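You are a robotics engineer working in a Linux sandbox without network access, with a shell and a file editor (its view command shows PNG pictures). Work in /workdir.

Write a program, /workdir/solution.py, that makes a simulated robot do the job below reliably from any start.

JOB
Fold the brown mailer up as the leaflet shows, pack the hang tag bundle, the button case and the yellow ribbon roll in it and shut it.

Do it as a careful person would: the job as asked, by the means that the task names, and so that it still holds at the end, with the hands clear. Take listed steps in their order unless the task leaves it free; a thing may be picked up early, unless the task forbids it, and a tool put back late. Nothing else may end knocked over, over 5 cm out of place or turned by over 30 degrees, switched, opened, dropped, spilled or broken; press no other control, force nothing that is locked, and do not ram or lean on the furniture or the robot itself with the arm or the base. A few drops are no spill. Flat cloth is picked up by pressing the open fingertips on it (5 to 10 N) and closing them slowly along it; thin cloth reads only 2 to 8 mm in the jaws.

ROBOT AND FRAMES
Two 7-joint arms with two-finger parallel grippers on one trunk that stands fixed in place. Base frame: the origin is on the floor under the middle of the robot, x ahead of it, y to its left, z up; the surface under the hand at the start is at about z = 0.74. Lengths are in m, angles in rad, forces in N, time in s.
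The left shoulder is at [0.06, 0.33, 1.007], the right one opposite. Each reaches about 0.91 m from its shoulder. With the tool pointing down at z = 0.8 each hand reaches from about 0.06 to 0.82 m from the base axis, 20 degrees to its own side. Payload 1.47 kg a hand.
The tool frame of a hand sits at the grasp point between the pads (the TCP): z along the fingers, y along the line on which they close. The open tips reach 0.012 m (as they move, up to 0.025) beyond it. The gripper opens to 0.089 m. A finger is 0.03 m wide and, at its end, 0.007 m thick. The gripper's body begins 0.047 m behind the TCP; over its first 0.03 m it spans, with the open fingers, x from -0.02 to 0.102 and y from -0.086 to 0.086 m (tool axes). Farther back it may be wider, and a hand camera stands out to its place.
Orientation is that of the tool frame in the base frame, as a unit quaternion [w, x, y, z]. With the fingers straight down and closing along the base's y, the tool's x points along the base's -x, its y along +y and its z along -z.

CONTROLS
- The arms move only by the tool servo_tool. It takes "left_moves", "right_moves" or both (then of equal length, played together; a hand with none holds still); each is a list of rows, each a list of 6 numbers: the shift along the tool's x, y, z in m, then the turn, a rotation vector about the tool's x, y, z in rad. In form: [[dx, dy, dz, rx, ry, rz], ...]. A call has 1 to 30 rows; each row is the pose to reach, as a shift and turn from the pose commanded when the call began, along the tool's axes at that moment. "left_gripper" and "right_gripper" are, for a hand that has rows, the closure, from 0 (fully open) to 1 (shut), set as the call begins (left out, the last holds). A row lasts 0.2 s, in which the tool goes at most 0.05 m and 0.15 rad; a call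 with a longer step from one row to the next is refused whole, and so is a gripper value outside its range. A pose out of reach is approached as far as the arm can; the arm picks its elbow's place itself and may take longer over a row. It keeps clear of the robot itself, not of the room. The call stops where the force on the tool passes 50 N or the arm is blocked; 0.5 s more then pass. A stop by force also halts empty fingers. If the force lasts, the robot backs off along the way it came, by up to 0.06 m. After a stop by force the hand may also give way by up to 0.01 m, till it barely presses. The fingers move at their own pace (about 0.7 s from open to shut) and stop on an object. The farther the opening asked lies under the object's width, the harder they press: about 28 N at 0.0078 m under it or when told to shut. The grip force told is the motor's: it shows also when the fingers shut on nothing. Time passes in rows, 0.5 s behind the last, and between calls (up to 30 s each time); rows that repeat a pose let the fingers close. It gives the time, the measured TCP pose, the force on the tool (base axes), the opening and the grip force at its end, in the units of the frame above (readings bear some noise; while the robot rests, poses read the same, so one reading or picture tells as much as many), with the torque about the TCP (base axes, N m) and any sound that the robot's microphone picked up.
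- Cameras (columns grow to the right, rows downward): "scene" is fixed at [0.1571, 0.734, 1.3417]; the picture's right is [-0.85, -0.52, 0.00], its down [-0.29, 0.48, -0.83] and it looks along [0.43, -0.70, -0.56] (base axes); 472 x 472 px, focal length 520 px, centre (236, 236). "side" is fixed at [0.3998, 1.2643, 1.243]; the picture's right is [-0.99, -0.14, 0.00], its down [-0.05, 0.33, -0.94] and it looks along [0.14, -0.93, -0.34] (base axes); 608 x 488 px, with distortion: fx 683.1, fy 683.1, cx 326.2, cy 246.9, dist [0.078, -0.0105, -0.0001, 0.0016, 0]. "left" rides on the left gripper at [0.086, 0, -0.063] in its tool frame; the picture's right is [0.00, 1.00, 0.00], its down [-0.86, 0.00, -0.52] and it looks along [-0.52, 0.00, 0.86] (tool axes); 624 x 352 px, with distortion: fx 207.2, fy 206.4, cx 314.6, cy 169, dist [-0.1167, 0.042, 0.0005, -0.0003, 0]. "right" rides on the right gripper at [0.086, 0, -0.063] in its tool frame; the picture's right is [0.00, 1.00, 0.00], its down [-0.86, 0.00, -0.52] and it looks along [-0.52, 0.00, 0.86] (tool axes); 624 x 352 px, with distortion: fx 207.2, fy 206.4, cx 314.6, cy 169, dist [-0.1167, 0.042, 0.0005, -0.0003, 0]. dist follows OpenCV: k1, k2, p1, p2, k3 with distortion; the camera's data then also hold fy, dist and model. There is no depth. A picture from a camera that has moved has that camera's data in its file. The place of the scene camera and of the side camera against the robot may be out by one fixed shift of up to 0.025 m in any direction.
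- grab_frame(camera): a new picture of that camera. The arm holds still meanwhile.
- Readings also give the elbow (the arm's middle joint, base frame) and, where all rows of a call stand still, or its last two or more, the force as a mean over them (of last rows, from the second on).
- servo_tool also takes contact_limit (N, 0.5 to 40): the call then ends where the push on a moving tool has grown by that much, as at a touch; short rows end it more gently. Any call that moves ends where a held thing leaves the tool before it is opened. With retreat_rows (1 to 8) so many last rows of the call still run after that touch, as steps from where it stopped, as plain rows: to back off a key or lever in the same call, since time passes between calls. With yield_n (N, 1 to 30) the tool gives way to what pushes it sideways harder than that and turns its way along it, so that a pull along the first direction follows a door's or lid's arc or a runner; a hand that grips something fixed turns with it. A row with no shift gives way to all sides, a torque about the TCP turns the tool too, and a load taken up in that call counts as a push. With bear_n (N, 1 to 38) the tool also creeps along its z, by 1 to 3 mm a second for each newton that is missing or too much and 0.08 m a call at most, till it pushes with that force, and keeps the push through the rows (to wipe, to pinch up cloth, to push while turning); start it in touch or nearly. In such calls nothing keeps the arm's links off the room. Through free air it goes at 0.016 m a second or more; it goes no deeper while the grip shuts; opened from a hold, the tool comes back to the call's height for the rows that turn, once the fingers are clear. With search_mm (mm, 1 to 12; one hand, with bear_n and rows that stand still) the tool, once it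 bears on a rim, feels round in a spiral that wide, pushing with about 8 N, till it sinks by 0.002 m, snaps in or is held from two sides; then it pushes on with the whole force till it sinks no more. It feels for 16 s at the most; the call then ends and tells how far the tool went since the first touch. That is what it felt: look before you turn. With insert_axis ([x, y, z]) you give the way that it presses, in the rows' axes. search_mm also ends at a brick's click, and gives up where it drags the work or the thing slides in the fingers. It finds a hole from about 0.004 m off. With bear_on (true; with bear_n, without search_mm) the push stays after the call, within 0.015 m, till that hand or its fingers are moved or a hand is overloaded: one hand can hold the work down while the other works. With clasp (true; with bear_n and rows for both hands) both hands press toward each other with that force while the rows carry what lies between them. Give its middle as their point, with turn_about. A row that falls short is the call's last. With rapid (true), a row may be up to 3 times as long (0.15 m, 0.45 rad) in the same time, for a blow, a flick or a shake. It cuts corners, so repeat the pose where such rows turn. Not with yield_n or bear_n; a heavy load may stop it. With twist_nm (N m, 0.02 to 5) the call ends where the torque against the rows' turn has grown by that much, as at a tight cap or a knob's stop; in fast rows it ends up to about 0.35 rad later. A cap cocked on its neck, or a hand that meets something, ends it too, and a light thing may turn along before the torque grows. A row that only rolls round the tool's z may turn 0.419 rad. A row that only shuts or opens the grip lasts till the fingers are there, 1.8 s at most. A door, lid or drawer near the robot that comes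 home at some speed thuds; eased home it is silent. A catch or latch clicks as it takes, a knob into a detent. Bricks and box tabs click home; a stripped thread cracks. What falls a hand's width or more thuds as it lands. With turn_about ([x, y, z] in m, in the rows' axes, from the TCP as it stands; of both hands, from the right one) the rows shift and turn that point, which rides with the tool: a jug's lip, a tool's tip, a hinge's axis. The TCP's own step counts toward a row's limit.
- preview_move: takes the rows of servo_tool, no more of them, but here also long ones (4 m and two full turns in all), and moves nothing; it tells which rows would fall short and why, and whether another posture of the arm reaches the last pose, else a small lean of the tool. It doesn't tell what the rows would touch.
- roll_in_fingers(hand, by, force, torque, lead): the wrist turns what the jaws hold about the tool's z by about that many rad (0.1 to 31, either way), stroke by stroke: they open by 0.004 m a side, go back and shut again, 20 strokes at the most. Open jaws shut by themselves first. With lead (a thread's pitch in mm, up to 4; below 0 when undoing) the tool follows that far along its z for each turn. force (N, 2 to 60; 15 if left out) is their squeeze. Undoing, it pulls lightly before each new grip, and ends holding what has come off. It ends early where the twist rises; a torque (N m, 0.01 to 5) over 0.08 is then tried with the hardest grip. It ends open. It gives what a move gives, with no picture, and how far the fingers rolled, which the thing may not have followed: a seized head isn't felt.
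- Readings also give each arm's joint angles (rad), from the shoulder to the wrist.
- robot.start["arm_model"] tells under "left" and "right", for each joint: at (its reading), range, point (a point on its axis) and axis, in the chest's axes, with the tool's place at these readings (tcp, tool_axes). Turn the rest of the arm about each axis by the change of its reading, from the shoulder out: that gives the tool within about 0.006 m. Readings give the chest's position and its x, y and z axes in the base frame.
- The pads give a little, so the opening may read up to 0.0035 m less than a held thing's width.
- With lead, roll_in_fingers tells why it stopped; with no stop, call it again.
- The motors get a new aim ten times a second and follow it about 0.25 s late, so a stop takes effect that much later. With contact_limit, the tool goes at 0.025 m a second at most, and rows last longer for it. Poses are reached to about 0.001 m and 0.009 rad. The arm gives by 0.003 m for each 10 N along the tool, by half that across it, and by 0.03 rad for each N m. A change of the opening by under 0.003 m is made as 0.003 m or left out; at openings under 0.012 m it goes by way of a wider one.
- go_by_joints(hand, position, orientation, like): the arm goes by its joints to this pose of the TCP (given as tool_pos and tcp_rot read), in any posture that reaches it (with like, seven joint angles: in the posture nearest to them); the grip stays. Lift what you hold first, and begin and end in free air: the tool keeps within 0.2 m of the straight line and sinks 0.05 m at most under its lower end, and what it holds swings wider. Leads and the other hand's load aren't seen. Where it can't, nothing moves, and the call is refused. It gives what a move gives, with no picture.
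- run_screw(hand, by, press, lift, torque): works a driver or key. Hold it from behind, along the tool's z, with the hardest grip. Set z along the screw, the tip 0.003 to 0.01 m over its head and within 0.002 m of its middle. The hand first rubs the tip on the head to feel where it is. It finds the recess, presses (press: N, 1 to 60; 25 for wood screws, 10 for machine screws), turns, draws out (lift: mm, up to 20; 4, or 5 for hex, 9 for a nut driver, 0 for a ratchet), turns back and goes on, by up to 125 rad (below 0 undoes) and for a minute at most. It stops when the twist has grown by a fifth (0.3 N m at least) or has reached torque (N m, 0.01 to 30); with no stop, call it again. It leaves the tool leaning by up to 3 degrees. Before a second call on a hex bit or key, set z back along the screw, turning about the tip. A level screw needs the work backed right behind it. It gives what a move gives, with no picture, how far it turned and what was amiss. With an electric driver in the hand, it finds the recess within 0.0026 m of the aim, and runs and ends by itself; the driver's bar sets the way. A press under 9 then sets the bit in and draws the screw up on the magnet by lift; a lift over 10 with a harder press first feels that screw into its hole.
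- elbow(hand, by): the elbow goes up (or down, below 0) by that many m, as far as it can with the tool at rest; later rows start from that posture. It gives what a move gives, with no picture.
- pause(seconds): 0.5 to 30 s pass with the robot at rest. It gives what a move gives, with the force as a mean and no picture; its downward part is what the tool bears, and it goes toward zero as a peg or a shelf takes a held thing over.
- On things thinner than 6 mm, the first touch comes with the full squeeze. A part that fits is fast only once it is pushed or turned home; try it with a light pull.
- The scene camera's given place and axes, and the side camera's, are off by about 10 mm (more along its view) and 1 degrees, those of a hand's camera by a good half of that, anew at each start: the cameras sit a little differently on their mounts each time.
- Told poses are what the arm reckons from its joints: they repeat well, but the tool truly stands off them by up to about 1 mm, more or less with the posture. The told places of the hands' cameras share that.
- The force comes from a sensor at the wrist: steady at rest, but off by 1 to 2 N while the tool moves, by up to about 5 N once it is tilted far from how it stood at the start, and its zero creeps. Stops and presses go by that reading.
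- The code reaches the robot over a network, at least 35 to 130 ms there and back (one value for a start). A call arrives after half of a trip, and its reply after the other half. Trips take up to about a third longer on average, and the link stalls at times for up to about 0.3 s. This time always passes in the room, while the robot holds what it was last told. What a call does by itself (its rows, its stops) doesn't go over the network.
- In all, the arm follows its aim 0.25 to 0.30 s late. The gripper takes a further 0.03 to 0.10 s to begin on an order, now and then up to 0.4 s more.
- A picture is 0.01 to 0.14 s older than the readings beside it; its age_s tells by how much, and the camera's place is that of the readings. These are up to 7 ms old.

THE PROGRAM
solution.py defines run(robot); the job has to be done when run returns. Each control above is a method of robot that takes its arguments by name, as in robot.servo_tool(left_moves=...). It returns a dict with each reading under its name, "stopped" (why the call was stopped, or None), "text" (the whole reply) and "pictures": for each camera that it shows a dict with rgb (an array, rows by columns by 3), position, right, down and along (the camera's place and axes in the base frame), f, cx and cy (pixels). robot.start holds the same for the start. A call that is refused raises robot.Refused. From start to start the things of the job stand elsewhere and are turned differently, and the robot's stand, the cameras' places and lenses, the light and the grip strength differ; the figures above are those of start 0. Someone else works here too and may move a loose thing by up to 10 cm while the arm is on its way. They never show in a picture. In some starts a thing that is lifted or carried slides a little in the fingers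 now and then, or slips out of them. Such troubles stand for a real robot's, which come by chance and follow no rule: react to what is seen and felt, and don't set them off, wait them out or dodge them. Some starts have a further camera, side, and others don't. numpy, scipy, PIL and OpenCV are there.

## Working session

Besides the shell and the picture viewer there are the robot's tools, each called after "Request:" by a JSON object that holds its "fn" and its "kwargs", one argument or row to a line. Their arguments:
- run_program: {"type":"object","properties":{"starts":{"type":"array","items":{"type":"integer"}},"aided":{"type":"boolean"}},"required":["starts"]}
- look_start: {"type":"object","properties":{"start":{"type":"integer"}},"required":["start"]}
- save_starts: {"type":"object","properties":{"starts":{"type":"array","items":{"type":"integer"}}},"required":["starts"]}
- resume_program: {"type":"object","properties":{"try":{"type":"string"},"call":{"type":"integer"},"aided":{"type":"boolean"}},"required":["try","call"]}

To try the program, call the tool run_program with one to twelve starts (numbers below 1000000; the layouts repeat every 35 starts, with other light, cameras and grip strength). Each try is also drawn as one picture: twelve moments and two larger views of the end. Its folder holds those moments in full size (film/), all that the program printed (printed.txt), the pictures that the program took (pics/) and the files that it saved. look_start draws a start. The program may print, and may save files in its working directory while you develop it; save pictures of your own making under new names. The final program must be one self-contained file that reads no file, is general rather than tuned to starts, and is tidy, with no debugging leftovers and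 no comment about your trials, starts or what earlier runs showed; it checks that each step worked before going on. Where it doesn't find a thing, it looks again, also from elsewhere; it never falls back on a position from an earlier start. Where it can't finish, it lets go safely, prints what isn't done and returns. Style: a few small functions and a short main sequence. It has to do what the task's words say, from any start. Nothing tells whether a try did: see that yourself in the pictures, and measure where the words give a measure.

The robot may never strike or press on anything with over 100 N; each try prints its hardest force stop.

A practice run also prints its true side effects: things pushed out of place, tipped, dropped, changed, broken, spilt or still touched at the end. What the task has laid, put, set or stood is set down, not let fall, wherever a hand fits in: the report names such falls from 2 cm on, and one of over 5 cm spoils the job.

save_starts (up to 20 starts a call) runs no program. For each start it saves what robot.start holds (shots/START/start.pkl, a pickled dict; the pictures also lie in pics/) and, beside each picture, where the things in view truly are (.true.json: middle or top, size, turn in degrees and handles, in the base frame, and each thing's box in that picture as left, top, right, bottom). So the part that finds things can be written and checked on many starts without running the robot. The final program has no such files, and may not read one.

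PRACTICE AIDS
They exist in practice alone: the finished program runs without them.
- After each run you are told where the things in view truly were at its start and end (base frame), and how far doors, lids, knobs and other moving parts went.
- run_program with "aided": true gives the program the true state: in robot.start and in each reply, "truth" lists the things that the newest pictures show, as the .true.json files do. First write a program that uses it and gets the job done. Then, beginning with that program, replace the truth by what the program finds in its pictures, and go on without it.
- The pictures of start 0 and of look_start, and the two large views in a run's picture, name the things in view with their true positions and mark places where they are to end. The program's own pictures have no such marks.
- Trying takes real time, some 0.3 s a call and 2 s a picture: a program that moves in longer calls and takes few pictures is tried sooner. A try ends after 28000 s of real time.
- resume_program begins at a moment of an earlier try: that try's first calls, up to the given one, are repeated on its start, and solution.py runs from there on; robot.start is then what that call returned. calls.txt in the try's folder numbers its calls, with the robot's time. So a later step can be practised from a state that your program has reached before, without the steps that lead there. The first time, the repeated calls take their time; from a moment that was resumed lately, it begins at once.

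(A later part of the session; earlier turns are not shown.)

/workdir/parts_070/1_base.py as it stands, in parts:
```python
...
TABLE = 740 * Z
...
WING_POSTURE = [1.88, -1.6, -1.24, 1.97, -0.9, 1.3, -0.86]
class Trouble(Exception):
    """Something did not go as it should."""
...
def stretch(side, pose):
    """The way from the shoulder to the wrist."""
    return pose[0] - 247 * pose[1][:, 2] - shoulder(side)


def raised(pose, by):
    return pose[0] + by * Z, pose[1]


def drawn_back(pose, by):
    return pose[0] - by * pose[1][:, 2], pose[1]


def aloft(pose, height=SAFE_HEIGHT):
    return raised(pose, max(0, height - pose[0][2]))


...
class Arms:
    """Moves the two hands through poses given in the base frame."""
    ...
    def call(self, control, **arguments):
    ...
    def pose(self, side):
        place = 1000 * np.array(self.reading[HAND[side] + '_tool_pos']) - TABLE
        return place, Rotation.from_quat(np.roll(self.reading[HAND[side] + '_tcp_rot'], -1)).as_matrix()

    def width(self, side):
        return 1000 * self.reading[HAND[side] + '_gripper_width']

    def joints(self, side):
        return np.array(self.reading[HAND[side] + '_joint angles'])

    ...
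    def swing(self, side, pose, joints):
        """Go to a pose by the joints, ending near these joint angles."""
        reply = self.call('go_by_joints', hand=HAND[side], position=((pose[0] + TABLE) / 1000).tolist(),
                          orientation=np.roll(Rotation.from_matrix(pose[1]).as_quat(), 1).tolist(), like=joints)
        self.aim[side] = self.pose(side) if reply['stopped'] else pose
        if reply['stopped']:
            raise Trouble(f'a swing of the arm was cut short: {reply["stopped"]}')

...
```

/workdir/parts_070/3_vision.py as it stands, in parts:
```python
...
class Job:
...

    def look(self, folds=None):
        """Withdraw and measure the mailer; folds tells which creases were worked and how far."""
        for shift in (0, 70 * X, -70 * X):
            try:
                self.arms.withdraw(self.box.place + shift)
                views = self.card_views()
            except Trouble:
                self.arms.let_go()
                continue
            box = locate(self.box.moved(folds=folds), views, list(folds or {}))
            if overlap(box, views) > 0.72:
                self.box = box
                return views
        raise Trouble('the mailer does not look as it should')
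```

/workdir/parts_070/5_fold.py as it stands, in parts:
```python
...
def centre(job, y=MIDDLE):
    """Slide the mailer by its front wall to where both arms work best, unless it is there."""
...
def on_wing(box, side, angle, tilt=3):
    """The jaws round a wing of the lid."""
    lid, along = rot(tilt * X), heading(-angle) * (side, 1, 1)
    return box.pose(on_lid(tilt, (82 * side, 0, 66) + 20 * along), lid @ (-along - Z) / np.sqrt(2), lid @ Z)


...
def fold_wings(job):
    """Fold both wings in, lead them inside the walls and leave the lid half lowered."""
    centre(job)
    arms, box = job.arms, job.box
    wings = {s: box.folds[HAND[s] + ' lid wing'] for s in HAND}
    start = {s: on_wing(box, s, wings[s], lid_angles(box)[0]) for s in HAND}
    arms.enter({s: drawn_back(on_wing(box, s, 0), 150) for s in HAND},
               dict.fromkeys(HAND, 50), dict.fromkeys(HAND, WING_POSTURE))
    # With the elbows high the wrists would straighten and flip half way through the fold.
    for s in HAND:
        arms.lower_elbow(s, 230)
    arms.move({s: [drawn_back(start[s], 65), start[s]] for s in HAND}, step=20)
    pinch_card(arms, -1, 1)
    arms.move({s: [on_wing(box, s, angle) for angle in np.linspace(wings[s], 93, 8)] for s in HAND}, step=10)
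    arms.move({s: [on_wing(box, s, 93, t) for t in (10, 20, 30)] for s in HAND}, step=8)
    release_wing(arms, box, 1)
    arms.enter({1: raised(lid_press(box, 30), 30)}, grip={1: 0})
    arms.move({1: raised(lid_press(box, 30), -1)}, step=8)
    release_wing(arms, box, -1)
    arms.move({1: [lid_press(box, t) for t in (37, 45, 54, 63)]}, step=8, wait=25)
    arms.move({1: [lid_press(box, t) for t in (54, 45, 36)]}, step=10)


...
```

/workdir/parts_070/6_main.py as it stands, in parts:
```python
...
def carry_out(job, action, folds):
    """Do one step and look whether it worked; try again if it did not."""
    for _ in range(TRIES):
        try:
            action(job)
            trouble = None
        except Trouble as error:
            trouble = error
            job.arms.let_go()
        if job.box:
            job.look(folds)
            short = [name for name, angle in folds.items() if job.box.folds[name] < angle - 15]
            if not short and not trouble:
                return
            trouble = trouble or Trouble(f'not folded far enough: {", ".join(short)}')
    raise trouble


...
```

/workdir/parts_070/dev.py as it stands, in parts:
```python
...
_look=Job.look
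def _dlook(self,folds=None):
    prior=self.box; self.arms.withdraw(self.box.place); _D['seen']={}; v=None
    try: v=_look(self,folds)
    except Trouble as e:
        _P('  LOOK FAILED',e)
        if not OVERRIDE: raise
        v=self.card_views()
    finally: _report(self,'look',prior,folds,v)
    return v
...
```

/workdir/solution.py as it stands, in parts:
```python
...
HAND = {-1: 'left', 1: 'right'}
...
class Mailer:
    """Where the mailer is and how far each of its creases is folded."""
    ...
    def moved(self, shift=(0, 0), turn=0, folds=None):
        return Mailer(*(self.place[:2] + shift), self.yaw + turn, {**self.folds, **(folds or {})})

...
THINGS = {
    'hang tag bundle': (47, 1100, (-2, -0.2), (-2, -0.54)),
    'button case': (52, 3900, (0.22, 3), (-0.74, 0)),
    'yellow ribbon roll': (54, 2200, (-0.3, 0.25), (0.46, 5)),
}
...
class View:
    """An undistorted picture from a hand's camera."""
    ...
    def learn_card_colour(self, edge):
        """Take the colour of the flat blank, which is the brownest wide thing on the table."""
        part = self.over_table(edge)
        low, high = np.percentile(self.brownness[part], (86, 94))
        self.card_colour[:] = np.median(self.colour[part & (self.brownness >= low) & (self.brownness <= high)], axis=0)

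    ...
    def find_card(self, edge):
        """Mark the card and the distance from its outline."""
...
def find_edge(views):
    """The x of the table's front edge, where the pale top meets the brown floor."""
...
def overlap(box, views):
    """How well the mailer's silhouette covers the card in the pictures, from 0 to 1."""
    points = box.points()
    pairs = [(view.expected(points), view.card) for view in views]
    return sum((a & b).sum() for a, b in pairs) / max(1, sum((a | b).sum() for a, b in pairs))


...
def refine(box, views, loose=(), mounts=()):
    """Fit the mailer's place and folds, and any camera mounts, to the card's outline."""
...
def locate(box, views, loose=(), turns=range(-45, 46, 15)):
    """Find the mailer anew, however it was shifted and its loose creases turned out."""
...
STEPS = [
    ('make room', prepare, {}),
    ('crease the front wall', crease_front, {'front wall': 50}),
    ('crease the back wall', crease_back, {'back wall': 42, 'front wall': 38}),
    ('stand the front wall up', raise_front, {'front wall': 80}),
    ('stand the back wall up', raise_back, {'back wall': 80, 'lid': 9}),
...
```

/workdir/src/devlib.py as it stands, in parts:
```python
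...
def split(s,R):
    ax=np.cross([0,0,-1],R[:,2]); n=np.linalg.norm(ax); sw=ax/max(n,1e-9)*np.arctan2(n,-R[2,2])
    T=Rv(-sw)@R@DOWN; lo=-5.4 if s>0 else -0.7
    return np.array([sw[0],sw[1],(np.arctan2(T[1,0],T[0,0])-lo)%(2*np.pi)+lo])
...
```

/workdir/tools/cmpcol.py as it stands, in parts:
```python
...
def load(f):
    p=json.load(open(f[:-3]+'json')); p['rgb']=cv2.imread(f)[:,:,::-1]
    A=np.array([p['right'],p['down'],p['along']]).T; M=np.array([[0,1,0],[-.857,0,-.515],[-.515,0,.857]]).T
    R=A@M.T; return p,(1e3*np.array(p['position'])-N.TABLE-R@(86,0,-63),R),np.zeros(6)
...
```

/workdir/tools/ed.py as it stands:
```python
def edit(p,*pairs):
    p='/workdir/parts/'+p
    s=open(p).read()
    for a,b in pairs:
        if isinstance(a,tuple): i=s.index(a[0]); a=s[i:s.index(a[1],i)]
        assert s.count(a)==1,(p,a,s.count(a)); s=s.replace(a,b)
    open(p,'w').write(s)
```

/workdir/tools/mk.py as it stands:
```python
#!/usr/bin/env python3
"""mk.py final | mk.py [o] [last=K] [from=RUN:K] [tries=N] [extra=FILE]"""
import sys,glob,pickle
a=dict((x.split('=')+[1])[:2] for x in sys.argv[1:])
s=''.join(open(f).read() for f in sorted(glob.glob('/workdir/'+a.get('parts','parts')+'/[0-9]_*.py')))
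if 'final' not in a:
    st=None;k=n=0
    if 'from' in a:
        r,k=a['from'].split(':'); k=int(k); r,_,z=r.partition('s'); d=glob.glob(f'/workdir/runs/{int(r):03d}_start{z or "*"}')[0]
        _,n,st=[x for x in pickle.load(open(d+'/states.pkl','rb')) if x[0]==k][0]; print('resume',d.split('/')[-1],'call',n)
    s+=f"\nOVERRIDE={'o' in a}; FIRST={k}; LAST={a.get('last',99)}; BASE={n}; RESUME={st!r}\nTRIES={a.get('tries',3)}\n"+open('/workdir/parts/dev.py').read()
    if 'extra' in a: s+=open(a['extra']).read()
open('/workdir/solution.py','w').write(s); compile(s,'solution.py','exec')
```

View /workdir/view/a.png

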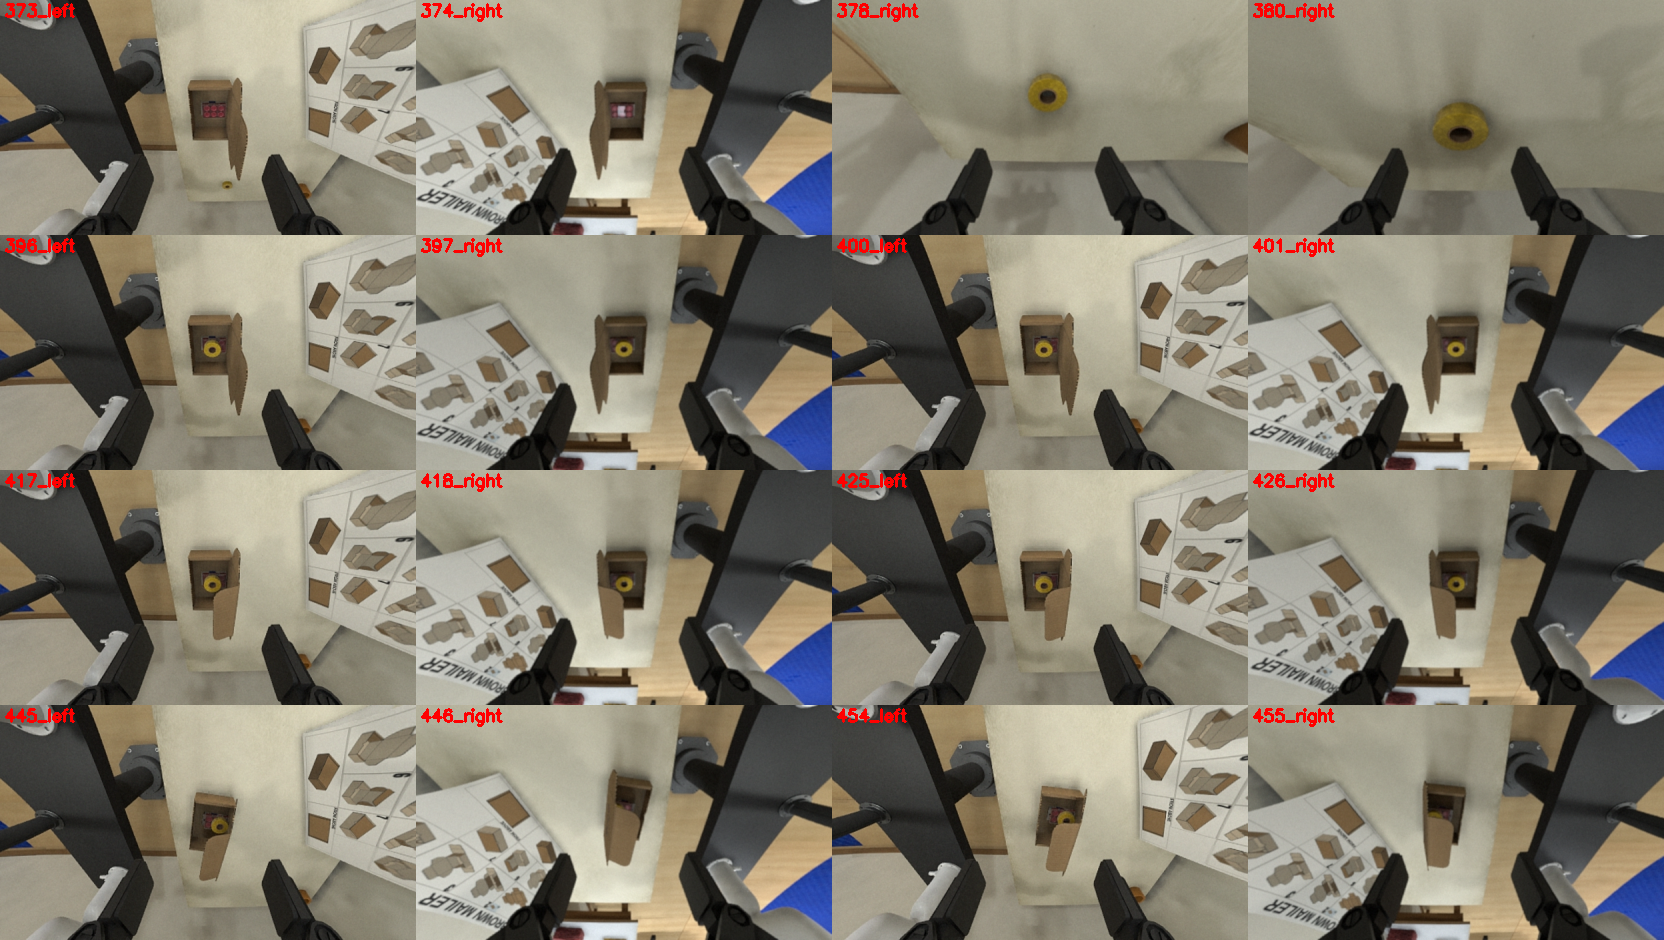

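```bash
cd /workdir/tools; cat > restate.py <<'EOF'
"""restate.py RUN STEP PIC CALL: rebuild the job's state of an unaided run before STEP from its pictures -> x_state.py"""
from cmpcol import *
from solution import *
d='/workdir/runs/'+sys.argv[1]; k,pic,call=map(int,sys.argv[2:5])
fs=[f for f in sorted(glob.glob(d+'/pics/*.png')) if not os.path.basename(f).startswith('000')]
side=lambda f:-1 if 'left' in f else 1
cc={s:np.zeros(2) for s in HAND}; mounts={s:np.zeros(6) for s in HAND}
mk=lambda f:View(*load(f)[:2],mounts[side(f)],cc[side(f)])
V=[mk(f) for f in fs[:2]]; edge=find_edge(V)
for v in V: v.learn_card_colour(edge); v.find_card(edge)
box=locate(Mailer(edge+200,0,0),V,turns=range(0,360,15))
W=[mk(f) for f in fs[2:4]]
for v in W: v.find_card(edge)
box=refine(box,V+W,mounts=list(mounts.values())); edge=find_edge(V+W)
folds={}
for st in STEPS[:k]: folds.update(st[2])
W=[mk(f) for f in fs if int(os.path.basename(f)[:3]) in(pic,pic+1)]
for v in W: v.find_card(edge)
b=locate(Mailer(max(500,edge+85),25,-90).moved(folds=folds),W,list(STEPS[k-1][2]))
print(edge,b.place,b.yaw,{n:round(v) for n,v in b.folds.items()},overlap(b,W))
st=dict(box=(float(b.place[0]),float(b.place[1]),float(b.yaw),{n:float(v) for n,v in b.folds.items()}),edge=float(edge),packed=list(THINGS) if k>10 else [],things={},mounts={s:m.tolist() for s,m in mounts.items()},cc={s:m.tolist() for s,m in cc.items()})
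open('x_state.py','w').write(f'\nRESUME={st!r}\nFIRST={k}; BASE={call}\n')
EOF
python3 mk.py final; python3 restate.py 070_start1360 12 417 368; python3 mk.py extra=x_state.py
```

```text
364.4191235594147 [508.85  22.81   0.  ] -90.01241915297466 {'front wall': 92, 'back wall': 87, 'lid': 4, 'tuck flap': 63, 'left front ear': 90, 'left back ear': 90, 'left outer wall': 91, 'left wall top': 90, 'left inner wall': 90, 'left lid wing': 0, 'right front ear': 90, 'right back ear': 90, 'right outer wall': 92, 'right wall top': 90, 'right inner wall': 90, 'right lid wing': 0} 0.9284842939920708
```

Request:
{"fn": "resume_program", "kwargs": {
  "try": "070_start1360",
  "call": 368,
  "aided": true
}}

```text
start 1360: the program ran to its end; ended at 976 s after 53 calls; force stops 0; side effects: none; picture: runs/071_start1360/film.png
truly, at the start (base frame, m): brown mailer middle [0.563, -0.113, 0.741], turned -69.0 degrees; hang tag bundle middle [0.449, -0.359, 0.748], turned -114.0 degrees; brown mailer inside top [0.567, -0.111, 0.743], turned -69.0 degrees; button case middle [0.568, 0.331, 0.748], turned -14.0 degrees; yellow ribbon roll middle [0.595, -0.448, 0.748], turned 97.0 degrees; brown mailer left front ear middle [0.439, -0.036, 0.741], turned to -0.0 degrees (shut 90.0, open 0.0); brown mailer left inner wall middle [0.495, 0.069, 0.741], turned to 0.0 degrees (shut 90.0, open 0.0); brown mailer left wall top middle [0.507, 0.037, 0.741], turned to 0.0 degrees (shut 90.0, open 0.0); brown mailer right front ear middle [0.52, -0.253, 0.741], turned to -0.0 degrees (shut 90.0, open 0.0); brown mailer front wall middle [0.478, -0.145, 0.741], turned to 0.0 degrees (shut 90.0, open 0.0); brown mailer left outer wall middle [0.519, 0.004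, 0.741], turned to -0.0 degrees (shut 90.0, open 0.0); brown mailer right outer wall middle [0.607, -0.23, 0.741], turned to -0.0 degrees (shut 90.0, open 0.0); brown mailer left back ear middle [0.605, 0.027, 0.741], turned to 0.0 degrees (shut 90.0, open 0.0); brown mailer right wall top middle [0.619, -0.263, 0.741], turned to 0.0 degrees (shut 90.0, open 0.0); brown mailer right inner wall middle [0.631, -0.295, 0.741], turned to 0.0 degrees (shut 90.0, open 0.0); brown mailer back wall middle [0.648, -0.081, 0.741], turned to -0.0 degrees (shut 90.0, open 0.0)
truly, at the end (base frame, m): brown mailer middle [0.517, 0.025, 0.742], turned -86.0 degrees; hang tag bundle middle [0.526, 0.024, 0.751], turned 4.0 degrees; brown mailer inside top [0.521, 0.025, 0.743], turned -86.0 degrees; button case middle [0.527, 0.023, 0.767], turned -176.0 degrees; yellow ribbon roll middle [0.522, 0.022, 0.784], turned -171.0 degrees; brown mailer left wall top middle [0.511, 0.115, 0.804], turned to 94.9 degrees (shut 90.0, open 0.0); brown mailer right wall top middle [0.524, -0.065, 0.804], turned to 94.8 degrees (shut 90.0, open 0.0); brown mailer left lid wing middle [0.511, 0.107, 0.78], turned to 88.5 degrees (shut 90.0, open 0.0); brown mailer right lid wing middle [0.523, -0.058, 0.78], turned to 88.0 degrees (shut 90.0, open 0.0); brown mailer lid middle [0.518, 0.025, 0.804], turned to 89.7 degrees (shut 90.0, open 0.0); brown mailer left outer wall middle [0.511, 0.118, 0.773], turned to 89.6 degrees (shut 90.0, open 0.0); brown mailer right outer wall middle [0.524, -0.068, 0.773], turned to 89.6 degrees (shut 90.0, open 0.0); brown mailer left inner wall middle [0.511, 0.111, 0.773], turned to 85.0 degrees (shut 90.0, open 0.0); brown mailer right inner wall middle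 [0.524, -0.062, 0.773], turned to 85.5 degrees (shut 90.0, open 0.0); brown mailer right front ear middle [0.491, -0.067, 0.772], turned to 89.5 degrees (shut 90.0, open 0.0); brown mailer left back ear middle [0.543, 0.117, 0.771], turned to 89.5 degrees (shut 90.0, open 0.0)
truly, parts that move: brown mailer left front ear turns from 90 (shut) to 0 (open) degrees: -0 at the start, -5 to 148.1 on the way, 89.5 at the end; brown mailer left inner wall turns from 90 (shut) to 0 (open) degrees: 0 at the start, 0 to 98.9 on the way, 85 at the end; brown mailer left wall top turns from 90 (shut) to 0 (open) degrees: 0 at the start, -0.4 to 99.6 on the way, 94.9 at the end; brown mailer right front ear turns from 90 (shut) to 0 (open) degrees: -0 at the start, -5 to 148.3 on the way, 89.5 at the end; brown mailer front wall turns from 90 (shut) to 0 (open) degrees: 0 at the start, 0 to 137.2 on the way, 89.1 at the end; brown mailer left outer wall turns from 90 (shut) to 0 (open) degrees: -0 at the start, -0.1 to 90.4 on the way, 89.6 at the end; brown mailer right outer wall turns from 90 (shut) to 0 (open) degrees: -0 at the start, -0 to 90.4 on the way, 89.6 at the end; brown mailer left back ear turns from 90 (shut) to 0 (open) degrees: 0 at the start, -1.3 to 148.9 on the way, 89.5 at the end
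The mailer is folded, packed and shut.
```

```bash
cd /workdir; cat runs/071_start1360/log.txt | cut -c1-220; cat runs/071_start1360/calls.txt | sed -n 365,385p | tr '\n' ';'; for r in 1323 1397; do tail -62 runs/070_start$r/calls.txt | head -22 | tr '\n' ';'; echo; done
```

```text
== 12 fold the wings in after call 368 clock 840.0 real 0
   swing left [ 1.8 -1.2 -1.3  1.8 -0.5  1.3 -1.1] 844.4
   swing right [ 1.9 -1.2 -1.3  1.9 -0.5  1.2 -1. ] 849.3
#371 fold_wings:1210 l[-209   50  238]F[ 1.2 -0.9 -0.3]w50 r[209  50 238]F[0.2 0.4 0.6]w50 m[-2  1]y0t0 Li85 Lt95 lid1 tuck67
#376 fold_wings:1215 l[-103   57  132]F[ 0.8 -1.1 -0.4]w50 r[103  57 131]F[0.8 0.4 0.3]w50 m[-2  1]y0t0 Li85 Lt95 lid1 tuck67
#377 pinch_card:884 l[-102   57  130]F[ 1.  -1.1 -0.3]w3 r[102  57 130]F[0.9 0.5 0.4]w3 m[-2  0]y0t0 Li85 Lt94 tuck67
#379 fold_wings:1217 l[-80  35 131]F[-1.7 -3.2  0.9]w4 r[ 83  38 130]F[3.2 2.6 2.3]w3 m[ 4 -1]y3t0 Li85 wL88 Lt94 lid0 Ri87 wR95 tuck67
#380 fold_wings:1218 l[-80   9 115]F[-1.1 -1.7  4.4]w4 r[ 83  11 114]F[2.2 2.3 1.2]w3 m[4 2]y2t0 Li85 wL89 Lt94 Ri87 wR95 tuck67
#381 release_wing:1197 l[-80  10 115]F[ 0.4 -1.4  4.6]w3 r[ 81  10 111]F[0.5 0.3 0.8]w16 m[4 3]y3t1 Li85 wL89 Lt94 Ri87 wR89 tuck68
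#382 release_wing:1198 l[-80  10 115]F[ 0.3 -1.2  4.9]w3 r[ 82 -49 127]F[ 0.1  0.4 -0.1]w16 m[4 4]y3t1 Li85 wL89 Lt94 lid26 wR81 tuck68
#383 release_wing:1199 l[-81  10 115]F[ 0.  -1.5  5.2]w3 r[200 -20 219]F[-0.1  0.3  0.2]w16 m[4 4]y4t1 B91 Li85 wL89 Lt94 lid26 wR81 tuck68
   swing right [ 0.6  0.1 -0.1  1.6  0.   1.5  2. ] 881.4
#387 fold_wings:1220 l[-81  10 115]F[ 0.3 -0.9  5.4]w3 r[ 15   2 197]F[0.2 0.  0.4]w0 m[4 5]y4t1 B91 Li85 wL89 Lt94 lid26 wR81 tuck68
#388 fold_wings:1221 l[-81  10 115]F[1.2 0.4 4.3]w3 r[ 16   1 169]F[ 2.1 -1.2  4.9]w0 m[4 5]y4t1 B91 Li85 wL89 Lt94 lid26 wR81 tuck68
#389 release_wing:1197 l[-81  11 115]F[ 0.5 -0.5 -0.9]w16 r[ 16   2 168]F[1.1 0.2 4. ]w0 m[2 4]y4t0 B91 Li85 wL81 Lt94 lid25 wR81 tuck68
#390 release_wing:1198 l[-83 -49 127]F[ 0.2 -0.3 -0.8]w16 r[ 16   2 168]F[1.3 0.4 3.9]w0 m[2 4]y4t0 Li85 wL81 Lt94 lid25 wR81 tuck68
#391 release_wing:1199 l[-200  -20  220]F[ 0.8 -0.7 -0.5]w16 r[ 15   2 168]F[0.9 0.3 4.1]w0 m[2 4]y4t0 B91 wL81 Lt94 lid25 Ri87 wR80 tuck68
   swing left [ 0.5  0.  -0.1  1.6  0.   1.5  1.9] 902.3
#396 fold_wings:1223 r[ 15 -43 120]F[-0.2 -0.   2.1]w0 m[-2  9]y4t0 wL88 Lt95 lid60 Ri85 wR88 Rt95 tuck67
#397 fold_wings:1224 r[ 15  -9 160]F[ 0.2 -0.1  0.4]w0 m[-2  9]y4t0 B91 wL88 Lt95 lid50 Ri85 wR88 Rt95 tuck67
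  look (517,23,-86) o0.92 err[-0.9 -2. ]-0.0 wL86/88 wR87/88 lid49/50 Lt90/95 Rt90/95 Li90/85 Ri90/85
== 13 shut the lid after call 402 clock 922.2 real 327
#404 lead_flap_in:1246 l[  1 105  88]F[ 1.2 -0.8  0. ]w70 m[-2  1]y0t0 Li85 Lt95 Ri85 Rt95
#405 lead_flap_in:1247 l[ 2 75 28]F[ 1.3 -1.2 -0.3]w70 m[-2  1]y0t0 Li85 Lt95 Ri85 Rt95
#407 lead_flap_in:1248 l[ 1 76 28]F[ 1.  -1.3 -0.1]w70 r[  5 -38 151]F[0.4 0.3 1. ]w43 m[-2  1]y0t0 Li85 Lt95 Ri85 Rt95
#409 lead_flap_in:1250 l[ 1 76 28]F[ 0.8 -1.3 -0.1]w70 r[  5 -39  80]F[0.1 0.2 4. ]w43 m[-2  0]y0t0 Lt95 lid77 Rt95 tuck100
#410 lead_flap_in:1252 l[ 1 76 28]F[ 1.2 -1.3  0. ]w70 r[  5 -40  81]F[0.1 0.2 0.6]w60 m[-2  0]y0t0 Lt95 lid77 Rt95 tuck100
#411 lead_flap_in:1253 l[ 1 95 28]F[ 1.  -1.3  0.1]w70 r[  6 -40 132]F[0.3 0.5 0.5]w60 m[-2  0]y0t0 Li85 Lt95 lid77 Rt95 tuck100
#412 shut:1263 l[ 1 95 28]F[ 1.  -1.5  0.1]w70 r[ 15 -35 122]F[0.1 0.7 0.3]w0 m[-2  0]y0t0 Li85 Lt95 lid77 Rt95 tuck100
#414 shut:1264 l[ 1 95 28]F[ 0.9 -1.4 -0.2]w70 r[ 15 -41  64]F[-0.2  0.2  3. ]w0 m[-2  0]y0t0 lid90 Ri86 Rt95 tuck90
#415 shut:1266 l[ 1 95 28]F[ 1.2 -1.4 -0.2]w70 r[ 16 -42 103]F[ 0.2 -0.  -0.1]w0 m[-2  0]y0t0 wL88 lid90 Ri86 Rt95 tuck90
  look (517,23,-86) o0.90 err[-0.5 -1.6]-0.0 Lt90/95 Rt90/95 lid86/90 Li90/85 Ri90/86
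end real 476
365 837.7 s go_by_joints;366 839.7 s servo_tool;367 839.8 s grab_frame;368 840.0 s grab_frame;369 844.4 s go_by_joints;370 849.3 s go_by_joints;371 851.4 s servo_tool;372 852.5 s elbow;373 853.6 s elbow;374 854.8 s elbow;375 855.9 s elbow;376 858.4 s servo_tool;377 860.5 s servo_tool;378 865.2 s servo_tool;379 867.7 s servo_tool;380 869.5 s servo_tool;381 872.5 s servo_tool;382 874.2 s servo_tool;383 876.4 s servo_tool;384 877.9 s servo_tool;385 881.4 s go_by_joints;343 809.0 s servo_tool;344 812.3 s servo_tool;345 814.8 s servo_tool;346 816.7 s servo_tool;347 818.1 s servo_tool;348 819.2 s servo_tool;349 821.4 s servo_tool;350 822.5 s go_by_joints;351 826.1 s go_by_joints;352 828.5 s servo_tool;353 828.7 s grab_frame;354 828.9 s grab_frame;355 835.5 s go_by_joints;356 839.9 s go_by_joints;357 841.2 s servo_tool;358 842.4 s elbow;359 843.5 s elbow;360 844.8 s elbow;361 847.2 s servo_tool;362 849.3 s servo_tool;363 854.0 s servo_tool;364 856.5 s servo_tool;
348 812.5 s servo_tool;349 817.2 s servo_tool;350 820.4 s servo_tool;351 822.9 s servo_tool;352 824.7 s servo_tool;353 826.3 s servo_tool;354 827.3 s servo_tool;355 829.5 s servo_tool;356 832.9 s go_by_joints;357 835.0 s servo_tool;358 835.0 s grab_frame;359 835.2 s grab_frame;360 840.6 s go_by_joints;361 845.5 s go_by_joints;362 846.7 s servo_tool;363 847.9 s elbow;364 849.0 s elbow;365 850.2 s elbow;366 852.6 s servo_tool;367 854.7 s servo_tool;368 859.4 s servo_tool;369 861.8 s servo_tool;
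```

```bash
cd /workdir/tools; cat > x_probe.py <<'EOF'
def run(robot):
    a=Arms(robot)
    for s in HAND:
        p,R=a.pose(s); print(s,p,np.round(R[:,2]*100),np.round(R[:,0]*100),a.width(s),a.joints(s).tolist(),np.linalg.norm(stretch(s,(p,R))))
    print('STOPPED',robot.start.get('stopped'),[l for l in robot.start.get('text').split('\n') if not l.startswith(('left_','right_','chest'))],robot.start['left_wrist_force'],robot.start['right_wrist_force'])
EOF
python3 mk.py extra=x_probe.py
```

```text
(no output)
```

Request:
{"fn": "resume_program", "kwargs": {
  "try": "070_start1360",
  "call": 369
}}

```text
start 1360: the program ran to its end; ended at 847 s after 0 calls; force stops 0; side effects: none; picture: runs/072_start1360/film.png
truly, at the start (base frame, m): brown mailer middle [0.563, -0.113, 0.741], turned -69.0 degrees; hang tag bundle middle [0.449, -0.359, 0.748], turned -114.0 degrees; brown mailer inside top [0.567, -0.111, 0.743], turned -69.0 degrees; button case middle [0.568, 0.331, 0.748], turned -14.0 degrees; yellow ribbon roll middle [0.595, -0.448, 0.748], turned 97.0 degrees; brown mailer left front ear middle [0.439, -0.036, 0.741], turned to -0.0 degrees (shut 90.0, open 0.0); brown mailer left inner wall middle [0.495, 0.069, 0.741], turned to 0.0 degrees (shut 90.0, open 0.0); brown mailer left wall top middle [0.507, 0.037, 0.741], turned to 0.0 degrees (shut 90.0, open 0.0); brown mailer right front ear middle [0.52, -0.253, 0.741], turned to -0.0 degrees (shut 90.0, open 0.0); brown mailer front wall middle [0.478, -0.145, 0.741], turned to 0.0 degrees (shut 90.0, open 0.0); brown mailer left outer wall middle [0.519, 0.004, 0.741], turned to -0.0 degrees (shut 90.0, open 0.0); brown mailer right outer wall middle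 [0.607, -0.23, 0.741], turned to -0.0 degrees (shut 90.0, open 0.0); brown mailer left back ear middle [0.605, 0.027, 0.741], turned to 0.0 degrees (shut 90.0, open 0.0); brown mailer right wall top middle [0.619, -0.263, 0.741], turned to 0.0 degrees (shut 90.0, open 0.0); brown mailer right inner wall middle [0.631, -0.295, 0.741], turned to 0.0 degrees (shut 90.0, open 0.0); brown mailer back wall middle [0.648, -0.081, 0.741], turned to -0.0 degrees (shut 90.0, open 0.0)
truly, at the end (base frame, m): brown mailer middle [0.51, 0.025, 0.741], turned -90.0 degrees; hang tag bundle middle [0.521, 0.024, 0.751], turned 0.0 degrees; brown mailer inside top [0.514, 0.025, 0.743], turned -90.0 degrees; button case middle [0.522, 0.023, 0.767], turned -180.0 degrees; yellow ribbon roll middle [0.516, 0.023, 0.784], turned -175.0 degrees; brown mailer tuck flap middle [0.543, 0.025, 0.93], turned to 66.9 degrees (shut 90.0, open 0.0); brown mailer right lid wing middle [0.569, -0.08, 0.863], turned to -0.0 degrees (shut 90.0, open 0.0); brown mailer left lid wing middle [0.569, 0.13, 0.863], turned to -0.0 degrees (shut 90.0, open 0.0); brown mailer lid middle [0.569, 0.025, 0.862], turned to 0.7 degrees (shut 90.0, open 0.0); brown mailer right wall top middle [0.51, -0.065, 0.804], turned to 92.4 degrees (shut 90.0, open 0.0); brown mailer left wall top middle [0.51, 0.115, 0.804], turned to 94.6 degrees (shut 90.0, open 0.0); brown mailer right outer wall middle [0.51, -0.069, 0.773], turned to 89.6 degrees (shut 90.0, open 0.0); brown mailer right inner wall middle [0.51, -0.061, 0.773], turned to 87.0 degrees (shut 90.0, open 0.0); brown mailer right front ear middle [0.477, -0.065, 0.772], turned to 89.5 degrees (shut 90.0, open 0.0); brown mailer left outer wall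 middle [0.51, 0.118, 0.773], turned to 89.6 degrees (shut 90.0, open 0.0); brown mailer left inner wall middle [0.51, 0.111, 0.773], turned to 84.8 degrees (shut 90.0, open 0.0)
truly, parts that move: brown mailer left front ear turns from 90 (shut) to 0 (open) degrees: -0 at the start, -0 to -0 on the way, -0 at the end; brown mailer left inner wall turns from 90 (shut) to 0 (open) degrees: 0 at the start, 0 to 84.8 on the way, 84.8 at the end; brown mailer left wall top turns from 90 (shut) to 0 (open) degrees: 0 at the start, 0 to 94.6 on the way, 94.6 at the end; brown mailer right front ear turns from 90 (shut) to 0 (open) degrees: -0 at the start, -0 to 89.5 on the way, 89.5 at the end; brown mailer front wall turns from 90 (shut) to 0 (open) degrees: 0 at the start, 0 to 0 on the way, 0 at the end; brown mailer left outer wall turns from 90 (shut) to 0 (open) degrees: -0 at the start, -0 to 89.6 on the way, 89.6 at the end; brown mailer right outer wall turns from 90 (shut) to 0 (open) degrees: -0 at the start, -0 to 89.6 on the way, 89.6 at the end; brown mailer left back ear turns from 90 (shut) to 0 (open) degrees: 0 at the start, 0 to 0 on the way, 0 at the end
-1 [558.  248.8 340.4] [  4. -71. -71.] [ -3. -71.  71.] 89.0 [1.798, -1.169, -1.276, 1.829, -0.461, 1.262, -1.054] 555.8486872588703
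1 [ 509.  -116.4  360. ] [   0.    0. -100.] [   0. -100.   -0.] 89.0 [0.417, 0.072, 0.028, 1.576, -0.002, 1.492, 2.016] 601.4441557757607
STOPPED None ['clock: 847.1'] [-0.8, -0.9, -0.5] [0.3, 0.1, 0.5]
```

Request:
{"fn": "resume_program", "kwargs": {
  "try": "070_start1360",
  "call": 383
}}

```text
start 1360: the program ran to its end; ended at 881 s after 0 calls; force stops 0; side effects: none; picture: runs/073_start1360/film.png
truly, at the start (base frame, m): brown mailer middle [0.563, -0.113, 0.741], turned -69.0 degrees; hang tag bundle middle [0.449, -0.359, 0.748], turned -114.0 degrees; brown mailer inside top [0.567, -0.111, 0.743], turned -69.0 degrees; button case middle [0.568, 0.331, 0.748], turned -14.0 degrees; yellow ribbon roll middle [0.595, -0.448, 0.748], turned 97.0 degrees; brown mailer left front ear middle [0.439, -0.036, 0.741], turned to -0.0 degrees (shut 90.0, open 0.0); brown mailer left inner wall middle [0.495, 0.069, 0.741], turned to 0.0 degrees (shut 90.0, open 0.0); brown mailer left wall top middle [0.507, 0.037, 0.741], turned to 0.0 degrees (shut 90.0, open 0.0); brown mailer right front ear middle [0.52, -0.253, 0.741], turned to -0.0 degrees (shut 90.0, open 0.0); brown mailer front wall middle [0.478, -0.145, 0.741], turned to 0.0 degrees (shut 90.0, open 0.0); brown mailer left outer wall middle [0.519, 0.004, 0.741], turned to -0.0 degrees (shut 90.0, open 0.0); brown mailer right outer wall middle [0.607, -0.23, 0.741], turned to -0.0 degrees (shut 90.0, open 0.0); brown mailer left back ear middle [0.605, 0.027, 0.741], turned to 0.0 degrees (shut 90.0, open 0.0); brown mailer right wall top middle [0.619, -0.263, 0.741], turned to 0.0 degrees (shut 90.0, open 0.0); brown mailer right inner wall middle [0.631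, -0.295, 0.741], turned to 0.0 degrees (shut 90.0, open 0.0); brown mailer back wall middle [0.648, -0.081, 0.741], turned to -0.0 degrees (shut 90.0, open 0.0)
truly, at the end (base frame, m): brown mailer middle [0.51, 0.025, 0.741], turned -90.0 degrees; hang tag bundle middle [0.521, 0.024, 0.751], turned 0.0 degrees; brown mailer inside top [0.514, 0.025, 0.743], turned -90.0 degrees; button case middle [0.522, 0.023, 0.767], turned -180.0 degrees; yellow ribbon roll middle [0.516, 0.023, 0.784], turned -175.0 degrees; brown mailer left lid wing middle [0.569, 0.13, 0.863], turned to -0.0 degrees (shut 90.0, open 0.0); brown mailer right lid wing middle [0.569, -0.08, 0.863], turned to -0.0 degrees (shut 90.0, open 0.0); brown mailer tuck flap middle [0.543, 0.025, 0.93], turned to 66.9 degrees (shut 90.0, open 0.0); brown mailer right wall top middle [0.51, -0.065, 0.804], turned to 92.4 degrees (shut 90.0, open 0.0); brown mailer left wall top middle [0.51, 0.115, 0.804], turned to 94.6 degrees (shut 90.0, open 0.0); brown mailer right front ear middle [0.477, -0.065, 0.772], turned to 89.5 degrees (shut 90.0, open 0.0); brown mailer lid middle [0.569, 0.025, 0.862], turned to 0.7 degrees (shut 90.0, open 0.0); brown mailer right outer wall middle [0.51, -0.069, 0.773], turned to 89.6 degrees (shut 90.0, open 0.0); brown mailer right inner wall middle [0.51, -0.061, 0.773], turned to 87.0 degrees (shut 90.0, open 0.0); brown mailer left outer wall middle [0.51, 0.118, 0.773], turned to 89.6 degrees (shut 90.0, open 0.0); brown mailer left inner wall middle [0.51, 0.111, 0.773], turned to 84.8 degrees (shut 90.0, open 0.0)
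truly, parts that move: brown mailer left front ear turns from 90 (shut) to 0 (open) degrees: -0 at the start, -0 to -0 on the way, -0 at the end; brown mailer left inner wall turns from 90 (shut) to 0 (open) degrees: 0 at the start, 0 to 84.8 on the way, 84.8 at the end; brown mailer left wall top turns from 90 (shut) to 0 (open) degrees: 0 at the start, 0 to 94.6 on the way, 94.6 at the end; brown mailer right front ear turns from 90 (shut) to 0 (open) degrees: -0 at the start, -0 to 89.5 on the way, 89.5 at the end; brown mailer front wall turns from 90 (shut) to 0 (open) degrees: 0 at the start, 0 to 0 on the way, 0 at the end; brown mailer left outer wall turns from 90 (shut) to 0 (open) degrees: -0 at the start, -0 to 89.6 on the way, 89.6 at the end; brown mailer right outer wall turns from 90 (shut) to 0 (open) degrees: -0 at the start, -0 to 89.6 on the way, 89.6 at the end; brown mailer left back ear turns from 90 (shut) to 0 (open) degrees: 0 at the start, 0 to 0 on the way, 0 at the end
-1 [532.3 190.4 193. ] [ 23. -70. -68.] [ -1. -70.  72.] 49.9 [1.737, -1.686, -1.414, 2.3, -1.229, 0.997, -0.665] 428.1538686329648
1 [467.5 -74.9 181.8] [ 79.  11. -61.] [59. 13. 80.] 49.6 [2.178, -1.194, -1.333, 2.639, -2.119, 1.419, 1.677] 318.98115373546176
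STOPPED None ['clock: 881.2', "left joints allow a turn about the tool's z of: [2.443, -5.236]", "right joints allow a turn about the tool's z of: [1.745, -5.061]"] [-1.1, -1.1, -0.2] [-0.4, 0.1, 0.6]
```

```bash
cd /workdir/tools; cat > x_probe2.py <<'EOF'
def run(robot):
    a=Arms(robot)
    pl,Rl=a.pose(-1)
    box=Mailer(509,23.6,-90)
    p=aloft(drawn_back(on_wing(box,-1,0),150),340); print(p[0],pl)
    for dy,dyaw in ((0,0),(0,.3),(1,-.3),(-1,.1)):
        b=Mailer(509+pl[0]-p[0][0],23.6+pl[1]-p[0][1]+dy,-90+dyaw)
        home=a.pose(1); J=a.joints(1).tolist()
        try:
            a.swing(1,aloft(drawn_back(on_wing(b,1,0),150),340),WING_POSTURE); print('ok',a.joints(1),a.reading['clock'])
            a.swing(1,home,J)
        except Trouble as e: print(e)
EOF
python3 mk.py extra=x_probe2.py
cat > fit2.py <<'EOF'
"""fit2.py RUN STEP PIC: compare fits from the step's goal and from the state before it"""
exec(open('restate.py').read().split('folds={}')[0].replace('k,pic,call=map(int,sys.argv[2:5])','k,pic=map(int,sys.argv[2:4])'))
folds={}
for st in STEPS[:k]: folds.update(st[2])
for pic in map(int,sys.argv[3:]):
  W=[mk(f) for f in fs if int(os.path.basename(f)[:3]) in(pic,pic+1)]
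  for v in W: v.find_card(edge)
  b0=Mailer(max(500,edge+85)+9,24,-90).moved(folds=folds)
  for g in (b0.moved(folds=STEPS[k][2]),b0):
    b=locate(g,W,list(STEPS[k][2])); print(pic,b.place,round(b.yaw),{n:round(b.folds[n]) for n in STEPS[k][2]},overlap(b,W))
EOF
```

```text
(no output)
```

Request:
{"fn": "resume_program", "kwargs": {
  "try": "070_start1360",
  "call": 369
}}

```text
start 1360: the program ran to its end; ended at 881 s after 8 calls; force stops 0; side effects: none; picture: runs/074_start1360/film.png
truly, at the start (base frame, m): brown mailer middle [0.563, -0.113, 0.741], turned -69.0 degrees; hang tag bundle middle [0.449, -0.359, 0.748], turned -114.0 degrees; brown mailer inside top [0.567, -0.111, 0.743], turned -69.0 degrees; button case middle [0.568, 0.331, 0.748], turned -14.0 degrees; yellow ribbon roll middle [0.595, -0.448, 0.748], turned 97.0 degrees; brown mailer left front ear middle [0.439, -0.036, 0.741], turned to -0.0 degrees (shut 90.0, open 0.0); brown mailer left inner wall middle [0.495, 0.069, 0.741], turned to 0.0 degrees (shut 90.0, open 0.0); brown mailer left wall top middle [0.507, 0.037, 0.741], turned to 0.0 degrees (shut 90.0, open 0.0); brown mailer right front ear middle [0.52, -0.253, 0.741], turned to -0.0 degrees (shut 90.0, open 0.0); brown mailer front wall middle [0.478, -0.145, 0.741], turned to 0.0 degrees (shut 90.0, open 0.0); brown mailer left outer wall middle [0.519, 0.004, 0.741], turned to -0.0 degrees (shut 90.0, open 0.0); brown mailer right outer wall middle [0.607, -0.23, 0.741], turned to -0.0 degrees (shut 90.0, open 0.0); brown mailer left back ear middle [0.605, 0.027, 0.741], turned to 0.0 degrees (shut 90.0, open 0.0); brown mailer right wall top middle [0.619, -0.263, 0.741], turned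 to 0.0 degrees (shut 90.0, open 0.0); brown mailer right inner wall middle [0.631, -0.295, 0.741], turned to 0.0 degrees (shut 90.0, open 0.0); brown mailer back wall middle [0.648, -0.081, 0.741], turned to -0.0 degrees (shut 90.0, open 0.0)
truly, at the end (base frame, m): brown mailer middle [0.51, 0.025, 0.741], turned -90.0 degrees; hang tag bundle middle [0.521, 0.024, 0.751], turned 0.0 degrees; brown mailer inside top [0.514, 0.025, 0.743], turned -90.0 degrees; button case middle [0.522, 0.023, 0.767], turned -180.0 degrees; yellow ribbon roll middle [0.516, 0.023, 0.784], turned -175.0 degrees; brown mailer tuck flap middle [0.543, 0.025, 0.93], turned to 66.9 degrees (shut 90.0, open 0.0); brown mailer left lid wing middle [0.569, 0.13, 0.863], turned to -0.0 degrees (shut 90.0, open 0.0); brown mailer right lid wing middle [0.569, -0.08, 0.863], turned to -0.0 degrees (shut 90.0, open 0.0); brown mailer lid middle [0.569, 0.025, 0.862], turned to 0.7 degrees (shut 90.0, open 0.0); brown mailer right wall top middle [0.51, -0.065, 0.804], turned to 92.4 degrees (shut 90.0, open 0.0); brown mailer left wall top middle [0.51, 0.115, 0.804], turned to 94.6 degrees (shut 90.0, open 0.0); brown mailer right outer wall middle [0.51, -0.069, 0.773], turned to 89.6 degrees (shut 90.0, open 0.0); brown mailer right inner wall middle [0.51, -0.061, 0.773], turned to 87.0 degrees (shut 90.0, open 0.0); brown mailer right front ear middle [0.477, -0.065, 0.772], turned to 89.5 degrees (shut 90.0, open 0.0); brown mailer left outer wall middle [0.51, 0.118, 0.773], turned to 89.6 degrees (shut 90.0, open 0.0); brown mailer left inner wall middle [0.51, 0.111, 0.773], turned to 84.8 degrees (shut 90.0, open 0.0)
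truly, parts that move: brown mailer left front ear turns from 90 (shut) to 0 (open) degrees: -0 at the start, -0 to -0 on the way, -0 at the end; brown mailer left inner wall turns from 90 (shut) to 0 (open) degrees: 0 at the start, 0 to 84.8 on the way, 84.8 at the end; brown mailer left wall top turns from 90 (shut) to 0 (open) degrees: 0 at the start, 0 to 94.6 on the way, 94.6 at the end; brown mailer right front ear turns from 90 (shut) to 0 (open) degrees: -0 at the start, -0 to 89.5 on the way, 89.5 at the end; brown mailer front wall turns from 90 (shut) to 0 (open) degrees: 0 at the start, 0 to 0 on the way, 0 at the end; brown mailer left outer wall turns from 90 (shut) to 0 (open) degrees: -0 at the start, -0 to 89.6 on the way, 89.6 at the end; brown mailer right outer wall turns from 90 (shut) to 0 (open) degrees: -0 at the start, -0 to 89.6 on the way, 89.6 at the end; brown mailer left back ear turns from 90 (shut) to 0 (open) degrees: 0 at the start, 0 to 0 on the way, 0 at the end
[558.1 249.  340. ] [558.  248.8 340.4]
ok [ 1.9 -1.2 -1.3  1.9 -0.5  1.2 -1. ] 852.0
ok [ 1.9 -1.2 -1.3  1.9 -0.5  1.2 -1. ] 860.3
ok [ 1.9 -1.3 -1.2  1.9 -0.6  1.2 -0.9] 868.6
ok [ 1.9 -1.2 -1.3  1.9 -0.5  1.2 -1. ] 876.8
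```

```bash
cd /workdir/tools; python3 mk.py final; python3 fit2.py 070_start1360 12 425 445 454
```

```text
425 [508.12  22.94   0.  ] -90 {'lid': 30, 'left lid wing': 85, 'right lid wing': 85} 0.8915173786556423
425 [508.83  22.98   0.  ] -90 {'lid': 5, 'left lid wing': 1, 'right lid wing': 1} 0.9214901477832512
445 [509.99  -5.48   0.  ] -99 {'lid': 11, 'left lid wing': 79, 'right lid wing': 85} 0.9235910553676046
445 [510.    -5.28   0.  ] -99 {'lid': 11, 'left lid wing': 36, 'right lid wing': 0} 0.9320524449575328
454 [559.16 -11.87   0.  ] -98 {'lid': 15, 'left lid wing': 74, 'right lid wing': 85} 0.9210795164311255
454 [558.94 -11.74   0.  ] -97 {'lid': 15, 'left lid wing': 35, 'right lid wing': -1} 0.9182773821634452
```

```bash
cd /workdir; grep -h -i "refused\|swing of the arm" runs/0[3-7]*/log.txt | cut -c1-260 | sed 's/#[0-9]* //' | sort | uniq -c | sort -rn | head; grep -l -i "refused" runs/0[4-7]*/log.txt | tr '\n' ' '; python3 - <<'EOF'
import glob,os
d='/workdir/runs/070_start1360'
C=[l.split() for l in open(d+'/calls.txt') if l[0].isdigit()]
P=sorted(int(os.path.basename(f)[:3]) for f in glob.glob(d+'/pics/*.png') if not os.path.basename(f).startswith('000'))
G=[int(c[0]) for c in C if c[-1]=='grab_frame']
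print([(g,p-g) for g,p in zip(G,P)][::2])
print([(c[0],c[-1][:2]) for c in C[:12]])
EOF
head -3 runs/070_start1360/calls.txt
```

```text
      1   TROUBLE the robot refused a call: it found no way there; nothing moved
runs/052_start33/log.txt [(3, 0), (8, 2), (12, 3), (22, 5), (30, 7), (39, 10), (51, 13), (64, 16), (78, 20), (95, 24), (111, 27), (128, 30), (137, 31), (160, 34), (183, 37), (234, 42), (249, 43), (285, 45), (289, 45), (305, 46), (309, 46), (326, 47), (330, 48), (347, 49), (351, 49), (367, 50), (374, 51), (393, 52), (402, 52)]
[('1', 'go'), ('2', 'go'), ('3', 'gr'), ('4', 'gr'), ('5', 'se'), ('6', 'se'), ('7', 'go'), ('8', 'gr'), ('9', 'gr'), ('10', 'se'), ('11', 'se'), ('12', 'gr')]
1 1.9 s go_by_joints
2 3.7 s go_by_joints
3 3.8 s grab_frame
```

```bash
cd /workdir/tools; python3 - <<'EOF'
from ed import edit
edit('1_base.py',
('''        """Go to a pose by the joints, ending near these joint angles."""
        reply = self.call('go_by_joints', hand=HAND[side], position=((pose[0] + TABLE) / 1000).tolist(),
                          orientation=np.roll(Rotation.from_matrix(pose[1]).as_quat(), 1).tolist(), like=joints)
        self.aim[side] = self.pose(side) if reply['stopped'] else pose
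''','''        """Go to a pose by the joints, ending near these joint angles; a little higher if no way is found."""
        orientation = np.roll(Rotation.from_matrix(pose[1]).as_quat(), 1).tolist()
        for goal in (pose, raised(pose, 8), raised(pose, 20)):
            with suppress(Trouble):
                reply = self.call('go_by_joints', hand=HAND[side], position=((goal[0] + TABLE) / 1000).tolist(),
                                  orientation=orientation, like=joints)
                break
        else:
            raise Trouble(f'the {HAND[side]} arm found no way to its place')
        self.aim[side] = self.pose(side) if reply['stopped'] else goal
'''))
edit('3_vision.py',
('''    def look(self, folds=None):
        """Withdraw and measure the mailer; folds tells which creases were worked and how far."""
''','''    def look(self, folds=None, in_doubt=False):
        """Withdraw and measure the mailer.

        folds tells which creases were worked and how far, in_doubt that they may just as well be as before.
        """
        guesses = [self.box.moved(folds=folds)] + [self.box] * in_doubt
'''),
('''            box = locate(self.box.moved(folds=folds), views, list(folds or {}))
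''','''            box = max((locate(guess, views, list(folds or {})) for guess in guesses), key=lambda b: overlap(b, views))
'''))
edit('6_main.py',('job.look(folds)','job.look(folds, in_doubt=bool(trouble))'))
edit('5_fold.py',('''leave the lid half lowered."""
    centre(job)
''','''leave the lid half lowered."""
'''))
edit('dev.py',('def _dlook(self,folds=None):','def _dlook(self,folds=None,in_doubt=False):'),('try: v=_look(self,folds)','try: v=_look(self,folds,in_doubt)'))
EOF
python3 mk.py final; python3 restate.py 070_start1360 12 445 394; cat x_state.py | cut -c1-200;  python3 mk.py extra=x_state.py
```

```text
364.4191235594147 [510.18  -5.85   0.  ] -98.91778510070678 {'front wall': 91, 'back wall': 92, 'lid': 12, 'tuck flap': 51, 'left front ear': 90, 'left back ear': 90, 'left outer wall': 89, 'left wall top': 90, 'left inner wall': 90, 'left lid wing': 0, 'right front ear': 90, 'right back ear': 90, 'right outer wall': 92, 'right wall top': 90, 'right inner wall': 90, 'right lid wing': 0} 0.9227579478006342

RESUME={'box': (510.1775490911124, -5.851993091211753, -98.91778510070678, {'front wall': 91.2413533723913, 'back wall': 91.61276454667649, 'lid': 11.518859943884868, 'tuck flap': 51.33698495403557, '
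FIRST=12; BASE=394
```

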